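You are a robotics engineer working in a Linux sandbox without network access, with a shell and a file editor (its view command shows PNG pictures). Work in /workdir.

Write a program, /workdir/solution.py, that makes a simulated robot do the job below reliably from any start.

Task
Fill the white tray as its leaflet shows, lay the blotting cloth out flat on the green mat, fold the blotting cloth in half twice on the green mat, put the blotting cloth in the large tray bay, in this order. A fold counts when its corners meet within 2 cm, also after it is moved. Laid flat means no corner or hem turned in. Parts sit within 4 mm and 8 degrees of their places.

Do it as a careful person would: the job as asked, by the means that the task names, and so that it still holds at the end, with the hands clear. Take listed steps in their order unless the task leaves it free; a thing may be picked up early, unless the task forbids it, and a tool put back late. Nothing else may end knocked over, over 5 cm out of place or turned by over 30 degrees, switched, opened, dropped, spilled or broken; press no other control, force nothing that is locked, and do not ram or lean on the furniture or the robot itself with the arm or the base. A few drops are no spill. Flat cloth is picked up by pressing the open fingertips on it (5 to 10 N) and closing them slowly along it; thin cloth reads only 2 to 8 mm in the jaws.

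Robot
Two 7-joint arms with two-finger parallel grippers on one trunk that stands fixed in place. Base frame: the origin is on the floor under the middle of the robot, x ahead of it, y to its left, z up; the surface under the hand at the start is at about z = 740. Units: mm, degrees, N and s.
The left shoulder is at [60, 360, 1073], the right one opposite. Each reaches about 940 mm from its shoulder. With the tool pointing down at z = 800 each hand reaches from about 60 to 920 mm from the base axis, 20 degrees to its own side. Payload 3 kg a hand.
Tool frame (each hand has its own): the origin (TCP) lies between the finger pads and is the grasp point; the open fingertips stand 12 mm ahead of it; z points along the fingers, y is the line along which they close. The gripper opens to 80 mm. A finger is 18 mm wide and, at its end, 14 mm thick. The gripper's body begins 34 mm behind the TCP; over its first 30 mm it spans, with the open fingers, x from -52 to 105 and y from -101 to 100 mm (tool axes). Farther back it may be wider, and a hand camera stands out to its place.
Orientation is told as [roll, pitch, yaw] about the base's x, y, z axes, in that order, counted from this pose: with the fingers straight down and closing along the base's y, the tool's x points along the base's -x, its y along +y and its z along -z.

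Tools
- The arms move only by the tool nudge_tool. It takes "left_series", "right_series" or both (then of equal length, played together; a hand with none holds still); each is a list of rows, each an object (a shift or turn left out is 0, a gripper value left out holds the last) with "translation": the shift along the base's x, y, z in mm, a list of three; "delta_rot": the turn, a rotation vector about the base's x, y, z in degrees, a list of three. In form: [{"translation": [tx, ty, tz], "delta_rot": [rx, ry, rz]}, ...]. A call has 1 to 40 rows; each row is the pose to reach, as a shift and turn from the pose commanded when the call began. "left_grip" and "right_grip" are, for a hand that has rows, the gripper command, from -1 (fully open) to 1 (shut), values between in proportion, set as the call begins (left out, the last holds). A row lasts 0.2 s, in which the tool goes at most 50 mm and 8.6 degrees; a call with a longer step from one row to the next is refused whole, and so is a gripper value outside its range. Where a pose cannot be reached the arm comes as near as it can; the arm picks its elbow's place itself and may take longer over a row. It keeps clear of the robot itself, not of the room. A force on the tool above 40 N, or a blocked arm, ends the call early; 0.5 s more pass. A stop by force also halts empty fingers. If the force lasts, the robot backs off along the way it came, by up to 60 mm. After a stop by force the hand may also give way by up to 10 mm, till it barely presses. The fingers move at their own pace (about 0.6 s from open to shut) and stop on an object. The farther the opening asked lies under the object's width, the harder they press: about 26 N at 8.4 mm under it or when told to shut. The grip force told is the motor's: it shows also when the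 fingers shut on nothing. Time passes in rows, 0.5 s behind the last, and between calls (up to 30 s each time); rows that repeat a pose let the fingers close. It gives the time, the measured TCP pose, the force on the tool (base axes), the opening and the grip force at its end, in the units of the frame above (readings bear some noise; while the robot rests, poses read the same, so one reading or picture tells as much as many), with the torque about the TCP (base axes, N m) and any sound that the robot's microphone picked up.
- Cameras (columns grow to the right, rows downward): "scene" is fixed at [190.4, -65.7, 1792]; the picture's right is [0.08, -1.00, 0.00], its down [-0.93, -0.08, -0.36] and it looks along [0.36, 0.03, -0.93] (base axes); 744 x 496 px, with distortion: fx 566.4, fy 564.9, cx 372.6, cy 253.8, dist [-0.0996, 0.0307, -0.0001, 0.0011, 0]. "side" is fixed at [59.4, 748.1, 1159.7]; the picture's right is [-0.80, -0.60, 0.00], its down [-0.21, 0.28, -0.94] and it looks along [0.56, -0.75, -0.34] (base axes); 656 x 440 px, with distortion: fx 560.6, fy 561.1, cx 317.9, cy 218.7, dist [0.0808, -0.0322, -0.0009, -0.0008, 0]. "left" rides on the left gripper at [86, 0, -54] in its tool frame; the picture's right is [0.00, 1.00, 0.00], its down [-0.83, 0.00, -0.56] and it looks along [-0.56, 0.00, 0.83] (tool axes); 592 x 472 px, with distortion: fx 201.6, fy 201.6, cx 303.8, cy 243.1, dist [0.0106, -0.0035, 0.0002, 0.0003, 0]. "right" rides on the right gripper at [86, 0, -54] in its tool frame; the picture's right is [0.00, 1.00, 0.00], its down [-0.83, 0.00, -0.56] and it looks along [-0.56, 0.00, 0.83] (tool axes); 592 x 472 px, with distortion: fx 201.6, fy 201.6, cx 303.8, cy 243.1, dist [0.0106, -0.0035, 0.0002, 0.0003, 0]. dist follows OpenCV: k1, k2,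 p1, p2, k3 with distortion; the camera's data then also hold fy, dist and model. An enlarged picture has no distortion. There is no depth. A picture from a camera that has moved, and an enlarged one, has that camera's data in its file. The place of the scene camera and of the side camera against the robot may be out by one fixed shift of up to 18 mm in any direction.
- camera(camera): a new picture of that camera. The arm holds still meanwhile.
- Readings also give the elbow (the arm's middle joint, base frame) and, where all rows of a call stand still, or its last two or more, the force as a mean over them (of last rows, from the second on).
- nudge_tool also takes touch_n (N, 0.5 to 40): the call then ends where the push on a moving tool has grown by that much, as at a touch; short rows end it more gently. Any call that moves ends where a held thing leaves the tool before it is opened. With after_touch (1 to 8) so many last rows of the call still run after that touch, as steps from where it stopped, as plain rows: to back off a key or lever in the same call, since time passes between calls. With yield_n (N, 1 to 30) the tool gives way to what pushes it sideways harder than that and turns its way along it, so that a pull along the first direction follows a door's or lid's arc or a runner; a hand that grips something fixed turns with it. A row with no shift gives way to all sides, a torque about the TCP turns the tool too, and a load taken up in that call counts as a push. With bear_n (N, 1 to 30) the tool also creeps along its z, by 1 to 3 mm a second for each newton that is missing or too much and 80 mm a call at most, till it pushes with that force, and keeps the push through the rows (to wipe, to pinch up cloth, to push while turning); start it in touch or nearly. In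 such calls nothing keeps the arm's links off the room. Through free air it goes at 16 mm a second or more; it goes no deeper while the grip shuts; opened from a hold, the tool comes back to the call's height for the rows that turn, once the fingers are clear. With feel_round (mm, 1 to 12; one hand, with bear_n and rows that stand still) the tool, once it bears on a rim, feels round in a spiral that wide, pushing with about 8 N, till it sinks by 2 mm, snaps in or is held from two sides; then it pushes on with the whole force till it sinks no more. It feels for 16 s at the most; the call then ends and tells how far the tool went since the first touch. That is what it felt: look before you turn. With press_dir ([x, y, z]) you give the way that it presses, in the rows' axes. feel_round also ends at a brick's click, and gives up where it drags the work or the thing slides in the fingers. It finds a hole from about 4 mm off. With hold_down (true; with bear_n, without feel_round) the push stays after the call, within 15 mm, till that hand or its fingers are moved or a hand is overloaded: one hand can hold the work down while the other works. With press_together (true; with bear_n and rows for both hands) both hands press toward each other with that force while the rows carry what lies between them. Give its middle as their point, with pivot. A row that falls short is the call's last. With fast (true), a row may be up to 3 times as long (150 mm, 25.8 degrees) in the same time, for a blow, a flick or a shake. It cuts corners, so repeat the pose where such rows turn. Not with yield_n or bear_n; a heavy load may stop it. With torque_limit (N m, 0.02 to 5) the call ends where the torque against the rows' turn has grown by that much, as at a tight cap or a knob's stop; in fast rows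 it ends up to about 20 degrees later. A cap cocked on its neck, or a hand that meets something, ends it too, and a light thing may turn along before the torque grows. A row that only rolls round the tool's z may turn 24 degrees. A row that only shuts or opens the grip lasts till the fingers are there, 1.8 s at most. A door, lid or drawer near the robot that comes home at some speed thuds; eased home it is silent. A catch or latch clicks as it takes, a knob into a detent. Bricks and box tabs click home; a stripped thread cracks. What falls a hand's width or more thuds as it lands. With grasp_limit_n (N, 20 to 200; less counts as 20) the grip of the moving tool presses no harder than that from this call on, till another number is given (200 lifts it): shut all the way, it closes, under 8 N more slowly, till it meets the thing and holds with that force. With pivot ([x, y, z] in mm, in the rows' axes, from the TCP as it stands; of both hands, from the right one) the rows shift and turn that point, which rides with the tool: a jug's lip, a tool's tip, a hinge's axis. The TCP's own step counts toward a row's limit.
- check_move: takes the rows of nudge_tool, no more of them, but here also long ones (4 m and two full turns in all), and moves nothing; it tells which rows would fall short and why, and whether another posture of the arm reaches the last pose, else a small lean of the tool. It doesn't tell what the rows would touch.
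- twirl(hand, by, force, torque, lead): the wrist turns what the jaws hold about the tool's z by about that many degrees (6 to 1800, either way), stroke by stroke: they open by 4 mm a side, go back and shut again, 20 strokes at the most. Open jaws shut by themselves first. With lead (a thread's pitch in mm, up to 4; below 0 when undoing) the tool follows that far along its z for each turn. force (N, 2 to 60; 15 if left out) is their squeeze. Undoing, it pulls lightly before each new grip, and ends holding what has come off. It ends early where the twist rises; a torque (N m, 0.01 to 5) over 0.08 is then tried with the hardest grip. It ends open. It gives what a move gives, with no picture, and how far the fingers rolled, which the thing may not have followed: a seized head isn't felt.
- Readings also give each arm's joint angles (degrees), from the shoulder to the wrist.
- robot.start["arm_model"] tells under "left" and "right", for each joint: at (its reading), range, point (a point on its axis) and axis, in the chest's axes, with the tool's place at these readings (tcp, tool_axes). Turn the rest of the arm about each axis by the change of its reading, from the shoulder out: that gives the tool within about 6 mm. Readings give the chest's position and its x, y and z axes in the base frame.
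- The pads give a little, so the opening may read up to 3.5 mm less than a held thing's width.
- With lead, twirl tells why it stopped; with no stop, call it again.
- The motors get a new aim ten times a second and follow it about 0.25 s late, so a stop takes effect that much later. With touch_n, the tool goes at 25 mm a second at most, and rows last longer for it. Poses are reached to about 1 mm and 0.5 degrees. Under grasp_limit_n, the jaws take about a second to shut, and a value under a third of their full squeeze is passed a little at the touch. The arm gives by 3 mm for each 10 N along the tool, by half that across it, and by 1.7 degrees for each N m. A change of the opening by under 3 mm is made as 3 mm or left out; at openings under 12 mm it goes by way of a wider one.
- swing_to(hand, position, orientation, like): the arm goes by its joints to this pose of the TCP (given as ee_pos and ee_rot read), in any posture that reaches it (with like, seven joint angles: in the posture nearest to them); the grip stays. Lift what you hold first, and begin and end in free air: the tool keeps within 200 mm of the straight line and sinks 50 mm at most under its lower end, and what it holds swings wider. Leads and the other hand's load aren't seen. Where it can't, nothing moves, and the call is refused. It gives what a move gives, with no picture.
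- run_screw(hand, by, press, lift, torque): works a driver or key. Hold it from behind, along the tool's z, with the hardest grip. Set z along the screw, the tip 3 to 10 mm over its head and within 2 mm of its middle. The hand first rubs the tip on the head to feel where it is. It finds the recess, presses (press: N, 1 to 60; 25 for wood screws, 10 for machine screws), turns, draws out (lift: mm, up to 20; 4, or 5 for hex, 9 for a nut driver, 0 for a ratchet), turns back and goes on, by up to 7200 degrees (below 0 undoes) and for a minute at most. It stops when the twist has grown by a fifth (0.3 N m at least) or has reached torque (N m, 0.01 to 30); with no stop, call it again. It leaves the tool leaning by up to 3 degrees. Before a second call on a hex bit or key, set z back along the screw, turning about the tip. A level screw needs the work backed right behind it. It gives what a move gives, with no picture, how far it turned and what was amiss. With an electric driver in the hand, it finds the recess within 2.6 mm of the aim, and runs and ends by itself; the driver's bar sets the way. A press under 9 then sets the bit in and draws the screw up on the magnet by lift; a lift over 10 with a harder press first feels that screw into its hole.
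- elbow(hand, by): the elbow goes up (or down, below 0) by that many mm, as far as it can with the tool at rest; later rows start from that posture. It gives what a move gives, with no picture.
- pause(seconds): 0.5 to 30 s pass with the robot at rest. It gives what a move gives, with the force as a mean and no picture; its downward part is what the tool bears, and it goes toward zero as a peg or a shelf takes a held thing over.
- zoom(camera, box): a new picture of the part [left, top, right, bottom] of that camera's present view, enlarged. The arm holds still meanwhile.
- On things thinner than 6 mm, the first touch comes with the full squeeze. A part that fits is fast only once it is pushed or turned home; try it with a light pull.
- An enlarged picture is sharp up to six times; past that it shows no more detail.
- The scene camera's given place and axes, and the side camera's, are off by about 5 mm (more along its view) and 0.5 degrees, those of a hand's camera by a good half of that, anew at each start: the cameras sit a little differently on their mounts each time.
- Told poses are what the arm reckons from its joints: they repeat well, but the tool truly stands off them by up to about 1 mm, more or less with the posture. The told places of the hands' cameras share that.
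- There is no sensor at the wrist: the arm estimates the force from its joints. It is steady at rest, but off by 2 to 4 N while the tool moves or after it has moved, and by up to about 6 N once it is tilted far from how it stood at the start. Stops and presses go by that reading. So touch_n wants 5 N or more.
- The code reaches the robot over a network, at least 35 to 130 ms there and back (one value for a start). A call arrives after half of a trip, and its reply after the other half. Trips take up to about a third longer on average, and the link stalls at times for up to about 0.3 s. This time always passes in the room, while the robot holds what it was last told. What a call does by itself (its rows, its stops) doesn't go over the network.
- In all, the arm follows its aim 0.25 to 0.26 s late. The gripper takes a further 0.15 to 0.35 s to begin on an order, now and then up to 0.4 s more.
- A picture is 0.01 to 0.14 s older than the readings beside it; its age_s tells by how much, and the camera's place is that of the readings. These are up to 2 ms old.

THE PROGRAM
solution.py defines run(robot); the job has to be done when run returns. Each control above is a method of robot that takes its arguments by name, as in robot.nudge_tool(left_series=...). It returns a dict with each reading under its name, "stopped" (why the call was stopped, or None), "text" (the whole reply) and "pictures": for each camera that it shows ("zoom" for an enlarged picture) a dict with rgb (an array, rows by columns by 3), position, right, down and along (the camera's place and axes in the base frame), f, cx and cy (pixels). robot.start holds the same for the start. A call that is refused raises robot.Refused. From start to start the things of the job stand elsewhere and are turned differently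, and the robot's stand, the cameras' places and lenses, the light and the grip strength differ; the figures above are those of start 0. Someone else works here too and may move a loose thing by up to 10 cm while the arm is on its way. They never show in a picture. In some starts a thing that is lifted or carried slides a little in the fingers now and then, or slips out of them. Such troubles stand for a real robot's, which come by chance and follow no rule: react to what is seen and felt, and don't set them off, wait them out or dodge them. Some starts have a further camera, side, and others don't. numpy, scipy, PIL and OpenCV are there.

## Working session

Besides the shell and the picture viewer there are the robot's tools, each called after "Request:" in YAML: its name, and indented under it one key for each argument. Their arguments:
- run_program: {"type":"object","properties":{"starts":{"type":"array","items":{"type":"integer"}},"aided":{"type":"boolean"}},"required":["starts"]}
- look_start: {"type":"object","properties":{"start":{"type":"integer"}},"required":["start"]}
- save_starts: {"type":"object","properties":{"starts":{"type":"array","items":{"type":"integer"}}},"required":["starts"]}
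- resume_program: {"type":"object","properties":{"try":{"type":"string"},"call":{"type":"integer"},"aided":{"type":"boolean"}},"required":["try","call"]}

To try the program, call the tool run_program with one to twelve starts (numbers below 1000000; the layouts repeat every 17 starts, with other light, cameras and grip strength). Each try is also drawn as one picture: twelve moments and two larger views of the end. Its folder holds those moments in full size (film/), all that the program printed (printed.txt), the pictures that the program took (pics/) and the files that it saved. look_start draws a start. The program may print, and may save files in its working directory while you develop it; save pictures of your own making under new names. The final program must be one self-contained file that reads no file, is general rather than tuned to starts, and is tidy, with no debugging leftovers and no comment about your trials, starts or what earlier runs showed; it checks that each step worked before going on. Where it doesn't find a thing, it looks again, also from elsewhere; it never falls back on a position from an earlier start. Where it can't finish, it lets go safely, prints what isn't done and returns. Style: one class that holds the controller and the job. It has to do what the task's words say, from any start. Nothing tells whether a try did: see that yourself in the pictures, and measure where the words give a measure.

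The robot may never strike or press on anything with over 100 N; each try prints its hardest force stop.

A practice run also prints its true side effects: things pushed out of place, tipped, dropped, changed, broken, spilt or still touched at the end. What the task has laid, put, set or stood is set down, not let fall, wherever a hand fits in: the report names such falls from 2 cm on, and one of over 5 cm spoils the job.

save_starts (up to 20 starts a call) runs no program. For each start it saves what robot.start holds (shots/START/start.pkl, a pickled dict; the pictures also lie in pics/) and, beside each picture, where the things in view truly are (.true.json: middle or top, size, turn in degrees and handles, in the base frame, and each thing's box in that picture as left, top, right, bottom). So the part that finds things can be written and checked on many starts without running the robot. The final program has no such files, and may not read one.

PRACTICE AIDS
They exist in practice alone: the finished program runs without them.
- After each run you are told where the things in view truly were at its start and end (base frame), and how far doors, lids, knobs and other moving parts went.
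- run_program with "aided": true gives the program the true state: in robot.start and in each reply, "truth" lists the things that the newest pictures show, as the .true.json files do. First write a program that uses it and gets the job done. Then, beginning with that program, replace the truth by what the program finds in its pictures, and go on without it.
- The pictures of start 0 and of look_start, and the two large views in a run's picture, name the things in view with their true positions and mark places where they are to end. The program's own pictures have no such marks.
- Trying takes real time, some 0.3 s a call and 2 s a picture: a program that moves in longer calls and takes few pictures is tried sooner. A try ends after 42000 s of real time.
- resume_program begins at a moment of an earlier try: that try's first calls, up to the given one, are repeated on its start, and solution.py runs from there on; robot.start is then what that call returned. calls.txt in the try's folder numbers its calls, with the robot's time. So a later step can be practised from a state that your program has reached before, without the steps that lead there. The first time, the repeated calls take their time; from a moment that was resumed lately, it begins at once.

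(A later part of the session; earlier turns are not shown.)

```bash
cd /workdir && wc -l dev/p*.py dev/t_aid.py
```

```text
   78 dev/p0_head.py
  102 dev/p1_shapes.py
  127 dev/p2_motion.py
  189 dev/p5_cloth.py
   52 dev/t_aid.py
  548 total
```

```bash
cd /workdir && cat dev/p0_head.py dev/p1_shapes.py dev/p2_motion.py
```

```text
"""Fill the build-up tray, lay the blotting cloth flat, fold it twice and put it in the tray."""
import cv2
import numpy as np
from scipy.ndimage import map_coordinates
from scipy.optimize import least_squares
from scipy.spatial.transform import Rotation

# Units: mm, degrees, N. A pose is a pair (position, rotation matrix) in the base frame.
HANDS = ("left", "right")
UP = np.array([0.0, 0.0, 1.0])
DOWN = np.diag([-1.0, 1.0, -1.0])   # tool axes with the fingers straight down
BENCH = 740.0                       # height of the bench top
TIP = 12.3                          # fingertips ahead of the TCP

# Arm: wrist centre behind and beside the TCP, its reach, and the middle of the hand's roll range.
WRIST_BACK, WRIST_SIDE, WRIST_REACH = 207.0, 88.0, 712.0
ROLL_MIDDLE = {"left": -45.0, "right": 45.0}
ROLL_SPAN = 150.0
PARK = {"left": (290.0, 600.0, 1060.0), "right": (290.0, -660.0, 1060.0)}

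# Cloth: its side, the jaws' opening for a pinch, and how far from a side edge the pinch is made.
CLOTH, PINCH, PINCH_SIDE = 270.0, 38.0, 14.0


class Unfinished(Exception):
    """A step could not be done."""


def unit(v):
    v = np.asarray(v, float)
    return v / np.linalg.norm(v)


def norm(v):
    return float(np.linalg.norm(v))


def turn(vector):
    """Rotation matrix of a rotation vector in degrees."""
    return Rotation.from_rotvec(np.radians(vector)).as_matrix()


def turn_vector(rot):
    return np.degrees(Rotation.from_matrix(rot).as_rotvec())


def wrap(angle, period=360.0):
    return (angle + period / 2) % period - period / 2


def heading(v):
    return float(np.degrees(np.arctan2(v[1], v[0])))


def toward(angle):
    return np.array([np.cos(np.radians(angle)), np.sin(np.radians(angle)), 0.0])


def at_height(point, z):
    return np.array([point[0], point[1], z], float)


def ease(t):
    return t * t * (3 - 2 * t)


def tool_rot(yaw, lean=(0.0, 0.0)):
    """Tool axes for a yaw and a lean (degrees by which the fingers point toward +x and +y)."""
    return turn([lean[1], -lean[0], 0.0]) @ turn(UP * yaw) @ DOWN


def yaw_and_lean(rot):
    """Inverse of tool_rot."""
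    z = rot[:, 2]
    side = max(np.hypot(z[0], z[1]), 1e-9)
    lean = z[:2] / side * np.degrees(np.arctan2(side, -z[2]))
    return heading(-(turn([lean[1], -lean[0], 0.0]).T @ rot)[:, 0]), lean

def placed(x, y, yaw, z=BENCH):
    """The pose of a thing that stands level."""
    return np.array([x, y, z], float), turn(UP * yaw)


def carry(pose, points):
    """Points of a thing's own frame, in the base frame."""
    return np.asarray(points, float) @ pose[1].T + pose[0]


def local(pose, points):
    return (np.asarray(points, float) - pose[0]) @ pose[1]


def chain(a, b):
    """Pose b, given in the frame of pose a, in the base frame."""
    return carry(a, b[0]), a[1] @ b[1]


def inverse(pose):
    return -pose[0] @ pose[1], pose[1].T


def line(a, b, step=4.0):
    """Points along a line, each followed by the line's direction."""
    a, b = np.array(a, float), np.array(b, float)
    count = max(2, int(round(norm(b - a) / step)) + 1)
    return np.c_[np.linspace(a, b, count), np.tile(unit(b - a), (count, 1))]


def rectangle(length, width, z, centre=(0.0, 0.0), step=4.0, trim=0.0):
    """A level rectangle, run round anticlockwise."""
    corners = np.array([[-1, -1, 0], [1, -1, 0], [1, 1, 0], [-1, 1, 0]]) * [length / 2, width / 2, 0]
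    corners = corners + [*centre, z]
    sides = zip(corners, np.roll(corners, -1, axis=0))
    return np.vstack([line(a + trim * unit(b - a), b - trim * unit(b - a), step) for a, b in sides])


def circle(radius, z, centre=(0.0, 0.0), count=40):
    angle = np.arange(count) * 2 * np.pi / count
    c, s = np.cos(angle), np.sin(angle)
    return np.c_[centre[0] + radius * c, centre[1] + radius * s, 0 * c + z, -s, c, 0 * c]


def hull_points(*outlines):
    return np.vstack(outlines)[:, :3]


# The things in their own frames (origin in the middle of the underside).
TRAY_SIZE, TRAY_FLOOR, TRAY_WALL = (204.0, 310.0), 4.0, 13.7
POCKET, RING, BAY = (-40.0, -84.0), (58.0, -84.0), (0.0, 54.0)
MAT_SIZE = (390.0, 400.0)
LEAFLET_SLOPE = 0.565
SOLIDS = {
    "tray": hull_points(
        rectangle(204, 310, TRAY_WALL), rectangle(196, 302, TRAY_WALL),
        rectangle(196, 4, TRAY_WALL, (0, -45)), rectangle(98, 68, 8.5, POCKET), circle(30, 10.5, RING),
        *(rectangle(8, 25, z, (u, -134.5)) for u in (-60, 35) for z in (15, 25))),
    "plate": hull_points(*(rectangle(85, 55, z) for z in (5, 15)), rectangle(55, 28, 15)),
    "cup": hull_points(*(circle(22.5 + z / 20, z) for z in (10, 20, 30, 40, 50)), circle(12, 50)),
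    "rest": hull_points(rectangle(115, 32, 7),
                        *(rectangle(10, 30, z, (u, 0)) for u in (-47, 47) for z in (15, 25))),
    "brush": hull_points(*(line((-85, y, z), (85, y, z)) for y, z in ((-4, 0), (4, 0), (0, 4), (0, -4)))),
    "leaflet": hull_points(*(line((z * LEAFLET_SLOPE, -210, z), (z * LEAFLET_SLOPE, 210, z), 8)
                             for z in range(0, 265, 8))),
}


def gripper_boxes(opening):
    """The gripper as boxes (low corner, high corner) in its tool frame, for y >= 0; fingers first."""
    half = opening / 2
    return np.array([
        [[-9, half, -24], [9, half + 14.5, TIP]],
        [[-11, half, -36], [11, half + 26, -24]],
        [[-15, 0, -43], [15, 98, -35]],
        [[-20, 0, -113], [20, 103, -43]],
        [[-56, 0, -86], [-20, 20, -46]],
        [[20, 0, -90], [110, 14, -50]],
        [[-50, 0, -260], [50, 50, -113]]], float)


def clearance(pose, opening, points):
    """Least distance between the gripper and the points; negative where they reach into it."""
    near = local(pose, points)
    near = near[(np.abs(near[:, :2]) < 150).all(axis=1)]
    if not len(near):
        return 40.0
    near[:, 1] = np.abs(near[:, 1])
    boxes = gripper_boxes(opening)
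    gaps = np.maximum(boxes[:, None, 0] - near, near - boxes[:, None, 1])
    inside = gaps.max(axis=2)
    return min(40.0, float(np.where(inside < 0, inside, np.linalg.norm(gaps.clip(0), axis=2)).min()))


def lowest(pose, opening):
    """Heights of the fingers' lowest point and of the body's."""
    boxes, up = gripper_boxes(opening), pose[1][2] * [1, 1, 1]
    up[1] = -abs(up[1])
    heights = pose[0][2] + np.minimum(boxes[:, 0] * up, boxes[:, 1] * up).sum(axis=1)
    return heights[0], heights[1:].min()



    # ---------------------------------------------------------------- moving the arms

    def pose(self, hand):
        """The measured pose of a hand."""
        rot = Rotation.from_euler("xyz", self.state[hand + "_ee_rot"], degrees=True).as_matrix()
        return np.array(self.state[hand + "_ee_pos"], float), rot @ DOWN

    def width(self, hand):
        return float(self.state[hand + "_width"])

    def roll(self, hand, point, yaw):
        """How far a yaw lies from the middle of the wrist's range at that point."""
        return wrap(yaw - heading(point - self.shoulder[hand]) - ROLL_MIDDLE[hand])

    def spare_reach(self, hand, pose):
        """How much farther the arm could stretch at that pose."""
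        z = pose[1][:, 2]
        arm = pose[0] - WRIST_BACK * z - self.shoulder[hand]
        along = arm @ z
        return WRIST_REACH - np.hypot(along, norm(arm - along * z) - WRIST_SIDE)

    def reaches(self, hand, pose):
        return (self.spare_reach(hand, pose) > 0
                and abs(self.roll(hand, pose[0], yaw_and_lean(pose[1])[0])) < ROLL_SPAN)

    def leaned(self, hand, point, yaw, lean=(0.0, 0.0), spare=4.0):
        """The pose at that point, leaning outward by no more than the arm's reach demands."""
        out = unit((point - self.shoulder[hand])[:2])
        for extra in np.arange(0.0, 45.0, 0.5):
            pose = point, tool_rot(yaw, np.asarray(lean) + extra * out)
            if self.spare_reach(hand, pose) > spare:
                break
        return pose

    def between(self, hand, a, b, shares):
        """Poses from a to b, the wrist rolling the way that its range allows."""
        (yaw_a, lean_a), (yaw_b, lean_b) = yaw_and_lean(a[1]), yaw_and_lean(b[1])
        swing = heading(b[0] - self.shoulder[hand]) - heading(a[0] - self.shoulder[hand])
        by = self.roll(hand, b[0], yaw_b) - self.roll(hand, a[0], yaw_a) + swing
        if abs(wrap(by)) < 15:
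            by = wrap(by)
        return [(a[0] + s * (b[0] - a[0]), tool_rot(yaw_a + s * by, lean_a + s * (lean_b - lean_a)))
                for s in shares]

    def row_count(self, hand, a, b, step):
        probe = [a] + self.between(hand, a, b, np.arange(1, 9) / 8)
        angle = sum(norm(turn_vector(q[1] @ p[1].T)) for p, q in zip(probe, probe[1:]))
        return int(max(1, np.ceil(norm(b[0] - a[0]) / step), np.ceil(angle / 7.8)))

    def route(self, hand, goals, step):
        """Rows that lead from the commanded pose through the goals."""
        path = [self.aim[hand]]
        for goal in goals:
            count = self.row_count(hand, path[-1], goal, step)
            path += self.between(hand, path[-1], goal, np.arange(1, count + 1) / count)
        return path[1:]

    def rows(self, hand, path):
        point, rot = self.aim[hand]
        return [{"translation": (p - point).tolist(), "delta_rot": turn_vector(r @ rot.T).tolist()}
                for p, r in path]

    def play(self, paths, opening=None, **options):
        """Run the hands through their paths together. Returns False if the call was stopped."""
        count = max(len(path) for path in paths.values())
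        paths = {h: [self.aim[h]] + path + path[-1:] * (count - len(path)) for h, path in paths.items()}
        fine = {h: [] for h in paths}
        for i in range(count):
            pieces = max(self.row_count(h, p[i], p[i + 1], 49.0) for h, p in paths.items())
            for h, p in paths.items():
                fine[h] += self.between(h, p[i], p[i + 1], np.arange(1, pieces + 1) / pieces)
        if opening is not None:
            options.update({h + "_grip": float(np.clip(1 - opening / 40, -1, 1)) for h in paths})
        total = len(next(iter(fine.values())))
        size = int(np.ceil(total / np.ceil(total / 40)))
        for first in range(0, total, size):
            part = {h: path[first:first + size] for h, path in fine.items()}
            series = {h + "_series": self.rows(h, path) for h, path in part.items()}
            self.state = self.robot.nudge_tool(**series, **options)
            stopped = self.state["stopped"] is not None
            for h, path in part.items():
                lost = norm(self.pose(h)[0] - path[-1][0]) > 14
                self.aim[h] = self.pose(h) if stopped or lost else path[-1]
            if stopped:
                return False
        return True

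    def move(self, goals, step=45.0, **options):
        """Move hands straight to a pose, or through a list of poses."""
        paths = {h: self.route(h, g if isinstance(g, list) else [g], step) for h, g in goals.items()}
        return self.play(paths, **options)

    def shift(self, hands, by, step=45.0, **options):
        return self.move({h: (self.aim[h][0] + by, self.aim[h][1]) for h in hands}, step, **options)

    def grip(self, hands, opening, rows=1):
        """Open the jaws to a width, or shut them (0), standing still."""
        self.play({h: [self.aim[h]] * rows for h in hands}, opening, grasp_limit_n=40)

    def travel(self, goals, height=BENCH + 170, **options):
        """Go up, across and down to the goals."""
        routes = {}
        for hand, goal in goals.items():
            point, rot = self.aim[hand]
            routes[hand] = [goal]
            if goal[0][2] < height:
                routes[hand].insert(0, (self.above(goal[0], height), goal[1]))
            if point[2] < height:
                routes[hand].insert(0, (self.above(point, height), rot))
        return self.move(routes, 48.0, **options)

    @staticmethod
    def above(point, height):
        return at_height(point, height)

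    def park(self, hands=HANDS):
        """Take hands out of the scene camera's view of the bench."""
        goals = {}
        for hand in hands:
            point = np.array(PARK[hand])
            if norm(self.aim[hand][0] - point) > 20:
                yaw = heading(point - self.shoulder[hand]) + ROLL_MIDDLE[hand]
                now = self.roll(hand, self.aim[hand][0], yaw_and_lean(self.aim[hand][1])[0])
                goals[hand] = point, tool_rot(yaw + np.clip(now, -70, 70))
        if goals:
            self.travel(goals)
```

```bash
cd /workdir && cat dev/p5_cloth.py dev/t_aid.py dev/b1.sh
```

```text
    # ---------------------------------------------------------------- holding cloth

    def tips(self, hand, point, yaw, opening=0.0, lean=(0.0, 0.0)):
        """The pose that puts the fingertips at a point, leaning outward if the reach demands it."""
        rot = self.leaned(hand, point + UP * TIP, yaw, lean, spare=8.0)[1]
        tcp = point - TIP * rot[:, 2]
        return tcp + UP * (point[2] - lowest((tcp, rot), opening)[0]), rot

    def level_tips(self, hand, point, yaw, opening):
        """As tips, but with both fingertips at one height: the hand leans only across its jaws."""
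        for pitch in sorted(range(-30, 31, 2), key=abs):
            rot = tool_rot(yaw, pitch * toward(yaw)[:2])
            tcp = point - TIP * rot[:, 2]
            pose = tcp + UP * (point[2] - lowest((tcp, rot), opening)[0]), rot
            if self.spare_reach(hand, pose) > 4:
                break
        return pose

    def pinch(self, poses):
        """Press open fingertips on one layer of cloth and close them along it."""
        self.move({h: (p - UP * 3.5, r) for h, (p, r) in poses.items()}, step=6)
        self.grip(list(poses), 0)
        self.grip(list(poses), 0)
        return self.holds_cloth(poses)

    def holds_cloth(self, hands):
        return all(self.width(hand) > 0.8 for hand in hands)

    def carry_cloth(self, steps):
        """Lead the hands through poses, step by step, and check that they still hold the cloth."""
        hands = list(steps[0])
        if not self.play({h: [step[h] for step in steps] for h in hands}) or not self.holds_cloth(hands):
            raise Unfinished("the cloth left the fingers")
        if any(norm(self.pose(h)[0] - steps[-1][h][0]) > 8 for h in hands):
            raise Unfinished("the arms could not follow the cloth's way")

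    def pair(self, middle, angle, span):
        """Both hands on a level line of that heading, the left one ahead, their cameras outward."""
        half = toward(angle) * span / 2
        return {"left": self.tips("left", middle + half, angle + 180),
                "right": self.tips("right", middle - half, angle)}

    # ---------------------------------------------------------------- laying the cloth out

    def cloth_place(self):
        """Middle of the flat cloth on the mat: near the robot and as far left as the tray allows."""
        tray = local(self.mat, carry(self.tray, SOLIDS["tray"]))
        left = np.clip(tray[:, 1].min() - 28, CLOTH + 6 - MAT_SIZE[1] / 2, MAT_SIZE[1] / 2 - 15)
        return carry(self.mat, [14 + CLOTH / 2 - MAT_SIZE[0] / 2, left - CLOTH / 2, 0])

    def lay_out(self):
        near, far = self.see_cloth_edge()
        along = unit(far - near)
        angle, inward = heading(along), np.cross(UP, along)
        spots = {"right": near + along * PINCH_SIDE, "left": far - along * PINCH_SIDE}
        poses = {}
        for hand, yaw in (("right", angle), ("left", angle + 180)):
            poses[hand] = self.level_tips(hand, spots[hand] + inward * (PINCH / 2 + 5), yaw, PINCH)
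            self.travel({hand: (poses[hand][0] + UP * 16, poses[hand][1])}, opening=PINCH)
        if not self.pinch(poses):
            raise Unfinished("the cloth's corners could not be pinched")
        hang, span = CLOTH - PINCH - 5, CLOTH - 2 * PINCH_SIDE - 3
        pivot = at_height(self.aim["right"][0], BENCH + 4)
        first_span = norm((self.aim["left"][0] - pivot)[:2])
        steps = []
        for k in ease(np.arange(1, 21) / 20):
            turned = angle + (90 - angle) * k ** 1.5
            width = first_span + (span - first_span) * min(1, 3 * k)
            middle = pivot + toward(turned) * width / 2 + [40 * k, 0, (hang + 85) * k]
            steps.append(self.pair(middle, turned, width))
        self.carry_cloth(steps)
        self.note("lifted")
        place, ahead = self.cloth_place(), self.mat[1][:, 0]
        square = heading(ahead) + 90
        touch = place - ahead * (CLOTH / 2 + 12)
        end = place + ahead * (hang - CLOTH / 2 + 4)
        over = at_height(touch, middle[2])
        steps = [self.pair(middle + (over - middle) * [k ** 2, k, k], 90 + (square - 90) * k, span)
                 for k in ease(np.arange(1, 25) / 24)]
        steps += [self.pair(touch + UP * (hang + z), square, span) for z in (75, 55, 35, 22, 18)]
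        self.carry_cloth(steps)
        self.carry_cloth([self.pair(touch + (end - touch) * k + UP * (7 + (hang + 11) * (1 - k) ** 1.15), square, span)
                          for k in np.arange(1, 25) / 24])
        self.release_flat(ahead)
        self.park()
        print('wanted', place.round()[:2].tolist())

    def release_flat(self, ahead):
        mode = self.variant['flat']
        if mode == 0:
            self.grip(HANDS, 30, 3)
            self.shift(HANDS, ahead * 25, 6)
        elif mode == 1:
            self.shift(HANDS, -UP * 7.5, 4)
            self.grip(HANDS, PINCH, 3)
            self.shift(HANDS, ahead * 12, 6)
        else:
            self.shift(HANDS, UP * 6, 4)
            self.grip(HANDS, 60, 3)
        self.shift(HANDS, UP * 50, 15)

    # ---------------------------------------------------------------- folding

    def fold_across(self):
        """First fold: both hands lift the cloth's middle line and lay it down toward the robot."""
        near_left, near_right, far_right, far_left = self.see_cloth()
        left, right = (near_left + far_left) / 2, (near_right + far_right) / 2
        along = unit(left - right)
        angle = heading(along)
        poses = {"right": self.level_tips("right", right + along * PINCH_SIDE, angle, PINCH),
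                 "left": self.level_tips("left", left - along * PINCH_SIDE, angle + 180, PINCH)}
        for hand, (point, rot) in poses.items():
            self.travel({hand: (point + UP * 16, rot)}, opening=PINCH)
        if not self.pinch(poses):
            raise Unfinished("the cloth's middle line could not be pinched")
        middle, span = (left + right) / 2, norm(left - right) - 2 * PINCH_SIDE
        hang, ahead = (CLOTH - PINCH) / 2, np.cross(along, UP)
        self.carry_cloth([self.pair(middle + UP * (6 + (hang + 12) * k), angle, span)
                          for k in ease(np.arange(1, 11) / 10)])
        way = [(45 * k, hang + 18) for k in (0.2, 0.5, 0.8, 1)]
        way += [(45 - (hang + 20) * k, hang + 18 - (hang + 6) * k) for k in np.arange(1, 15) / 14]
        way += [(19 - hang, 8), (15 - hang, 6)]
        self.carry_cloth([self.pair(middle + ahead * s + UP * z, angle, span) for s, z in way])
        self.grip(HANDS, 24, 3)
        self.move({h: [(self.aim[h][0] - ahead * 18 + UP * 8, self.aim[h][1]),
                       (self.aim[h][0] - ahead * 30 + UP * 45, self.aim[h][1])] for h in HANDS}, 12)
        self.park()

    def fold_over(self):
        """Second fold: one hand takes the strip's left end and carries it over to the right end."""
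        hand, opening, inset = "right", self.variant['w2'], self.variant['d2']
        near_left, near_right, far_right, far_left = self.see_cloth()
        along = unit(far_right - far_left)
        back, yaw = np.cross(along, UP), heading(along) + 270
        spot = far_left + back * inset + along * (opening / 2 - 4)
        tilted = tool_rot(yaw, along[:2] * np.degrees(1.15 / (opening + 14.5)))
        self.travel({hand: (spot + UP * (TIP + 18), tilted)}, opening=opening)
        self.move({hand: (spot + UP * (TIP - 5), tilted)}, 6)
        start = self.aim[hand][0]
        self.play({hand: [(start + along * (opening / 2 - 2) * k, tilted) for k in (0.1, 0.45, 0.8, 1, 1, 1)]},
                  0, grasp_limit_n=40)
        self.grip([hand], 0)
        print('w', self.width(hand))
        start = at_height(self.aim[hand][0], BENCH + 6)
        end = far_right + back * inset - along * (opening - 13) + UP * 14
        self.carry_cloth([{hand: self.tips(hand, start + (end - start) * k + UP * 74 * np.sin(np.pi * k), yaw)}
                          for k in ease(np.arange(1, 21) / 20)])
        self.grip([hand], self.variant['o2'], 3)
        self.shift([hand], -UP * 6, 6)
        self.shift([hand], along * 70, 6)
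        self.shift([hand], UP * 40, 15)
        self.park()

    # ---------------------------------------------------------------- putting the cloth away

    def put_away(self):
        """Take the packet by its open corner, where all four layers end, and lay it in the bay."""
        hand, depth, hang = "right", 24.0, 170.0
        corner, inward = self.see_open_corner()
        yaw = heading(inward)
        spot = corner + inward * depth
        self.travel({hand: (spot + UP * (TIP + 24), tool_rot(yaw))}, opening=80)
        self.move({hand: (spot + UP * (TIP - 1.0), tool_rot(yaw))}, 6)
        self.grip([hand], 0)
        print('stop', self.state['stopped'])
        self.grip([hand], 0)
        print('w', self.width(hand))
        self.carry_cloth([{hand: self.tips(hand, spot + inward * 80 * k * k + UP * (4 + (hang + 75) * k), yaw)}
                          for k in ease(np.arange(1, 17) / 16)])
        bay = carry(self.tray, [*BAY, TRAY_FLOOR])
        options = []
        for angle in heading(self.tray[1][:, 0]) + np.array([45, 135, 225, 315]):
            end, touch = bay - toward(angle) * (95 - depth), bay + toward(angle) * 100
            pose = self.tips(hand, end + UP * 6, angle)
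            roll = abs(self.roll(hand, end, angle))
            options.append((abs(wrap(angle - yaw)) + 10 * max(0, roll - 130)
                            + 30 * norm(yaw_and_lean(pose[1])[1])
                            + 50 * max(0, 8 - clearance(pose, 60, self.parts_in_tray())), angle, end, touch))
        _, angle, end, touch = min(options, key=lambda option: option[0])
        over = self.tips(hand, at_height(touch, BENCH + hang + 79), angle)
        steps = [{hand: pose} for pose in self.between(hand, self.aim[hand], over, ease(np.arange(1, 21) / 20))]
        steps += [{hand: self.tips(hand, touch + UP * (hang + z), angle)} for z in (65, 45, 28, 20)]
        self.carry_cloth(steps)
        self.carry_cloth([{hand: self.tips(hand, touch + (end - touch) * k + UP * (6 + (hang + 14) * (1 - k) ** 1.25), angle)}
                          for k in np.arange(1, 21) / 20])
        self.grip([hand], 64, 4)
        self.shift([hand], UP * 80, 15)
        self.park()

    def __init__(self, robot):
        self.robot, self.state = robot, robot.start
        self.aim = {h: self.pose(h) for h in HANDS}
        self.shoulder = {"left":np.array([60,360,1073.]),"right":np.array([60,-360,1073.])}
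        self.cams={}
    def T(self):
        self.cams['scene']=(o:=self.robot.camera(camera='scene'))['pictures']['scene']; return things(o)
    def note(self,tag): pass
    def report(self,tag,r=200):
        t=self.T()['blotting cloth']; t=things(zoom_at(self.robot,'scene',self.cams['scene'],t['centre'],r))['blotting cloth']; C=np.array(t['own_corners'],float)
        D=np.linalg.norm(C[:,None]-C,axis=2)
        print(tag,{'flat':lambda:(t['lies_open'],[round(D[i,(i+1)%4]) for i in range(4)],t['top_z'],C.mean(0)[:2].round().tolist()),'fold1':lambda:(np.round(C[0]-C[3]).tolist(),np.round(C[1]-C[2]).tolist()) if D[0,3]<D[0,1] else (np.round(C[0]-C[1]).tolist(),np.round(C[3]-C[2]).tolist())}.get(tag,lambda:(round(D.max()),(C-C.mean(0)).round().astype(int).tolist(),t['top_z']))())
    def see_cloth_edge(self):
        C=np.array(self.T()['blotting cloth']['own_corners'],float); C[:,2]=BENCH; return C[1],C[2]
    def see_cloth(self):
        C=np.array(self.T()['blotting cloth']['own_corners'],float); C[:,2]=BENCH; m=C.mean(0)
        if np.ptp(C[:,0])<120:
            C=C[np.argsort(C[:,1])]; R,L=C[:2].mean(0),C[2:].mean(0); L[1]=C[3,1]; b=np.cross(unit(R-L),UP)*135; return L+b,R+b,R,L
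        return [C[np.argmax((C-m)@d)] for d in ([-1,1,0],[-1,-1,0],[1,-1,0],[1,1,0])]
    def see_open_corner(self):
        t=self.T()['blotting cloth']; C=np.array(t['own_corners'],float); ang=heading(np.array(t['centre'])-C.mean(0)); u,v=toward(ang+45),toward(ang-45)
        return u*(C@u).min()+v*(C@v).min()+UP*BENCH,toward(ang)
    def parts_in_tray(self): return carry(self.tray,SOLIDS['cup']+[*RING,4])
    def make_room(self,C):
        tray=self.tray; edge=line(C[0],C[1])[:,:3]; best=None; C=np.array(C)
        free=lambda t:carry(t,SOLIDS['tray'])[:,1].min()-(self.mat[0][1]-200)
        def gap(t,P): return np.linalg.norm((np.abs(local(t,P)[:,:2])-[102,155]).clip(0),axis=1).min()
        for dy in range(-40,41,5):
            for da in range(-20,21,5):
                t=(tray[0]+[0,dy,0],turn(UP*da)@tray[1])
                cost=max(0,305-free(t))+2*max(0,16-gap(t,edge))+2*max(0,22-gap(t,C))+.1*abs(dy)+.3*abs(da)+3*bool(dy or da)
                if best is None or cost<best[0]: best=cost,t,dy,da
        if not any(best[2:]): return
        G=[]
        for p,yaw in (((0,153,0),0),((100,40,0),90),((-100,40,0),90)):
            for h in HANDS:
                for f in (0,180):
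                    g=(np.array(p)+UP*(6.5+TIP),tool_rot(yaw+f)); a,b=chain(tray,g),chain(best[1],g)
                    if self.reaches(h,a) and self.reaches(h,b): G.append((-norm(b[0]-a[0])+.1*abs(self.roll(h,a[0],yaw_and_lean(a[1])[0])),h,a,b))
        _,h,a,b=min(G,key=lambda g:g[0])
        self.travel({h:(a[0]+UP*20,a[1])},opening=24); self.move({h:a},8); self.grip([h],0); self.move({h:b},6)
        self.grip([h],24); self.shift([h],UP*40); self.park()
        t=self.T()['build-up tray']; self.tray=placed(*t['centre'][:2],t['yaw'])
    def run(self):
        g=np.random.default_rng(); self.variant=dict(flat=int(g.integers(3)),w2=int(g.choice([42,46,52])),d2=int(g.choice([48,56])),o2=int(g.choice([20,40]))); print(*self.variant.values())
        self.park(); T=self.T(); tr=T['build-up tray']; self.tray=placed(*tr['centre'][:2],tr['yaw']); self.mat=placed(*T['green mat']['top'][:2],0)
        try:
            self.make_room(self.see_cloth_edge())
            self.lay_out(); self.report('flat'); self.fold_across(); self.report('fold1'); self.fold_over(); self.report('fold2',130); self.put_away(); self.report('bay',130)
        except Unfinished as e: print(e,[self.width(h) for h in HANDS],[self.pose(h)[0].round().tolist() for h in HANDS],self.state['stopped'],[l[:200] for l in self.state['text'].split('\n') if 'short' in l])
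def run(robot): Job(robot).run()
#!/bin/bash
# aided cloth build: b1.sh [stub file]
python3 - "${1:-dev/t_aid.py}" <<'P'
import sys
r=lambda n:open(n).read()
b=r('dev/base.py'); b=b[b.index('def project'):]
open('solution.py','w').write(r('dev/p0_head.py')+r('dev/p1_shapes.py')+b+'class Job:\n'+r('dev/p2_motion.py')+r('dev/p5_cloth.py')+r(sys.argv[1]))
P
python3 -m py_compile solution.py
```

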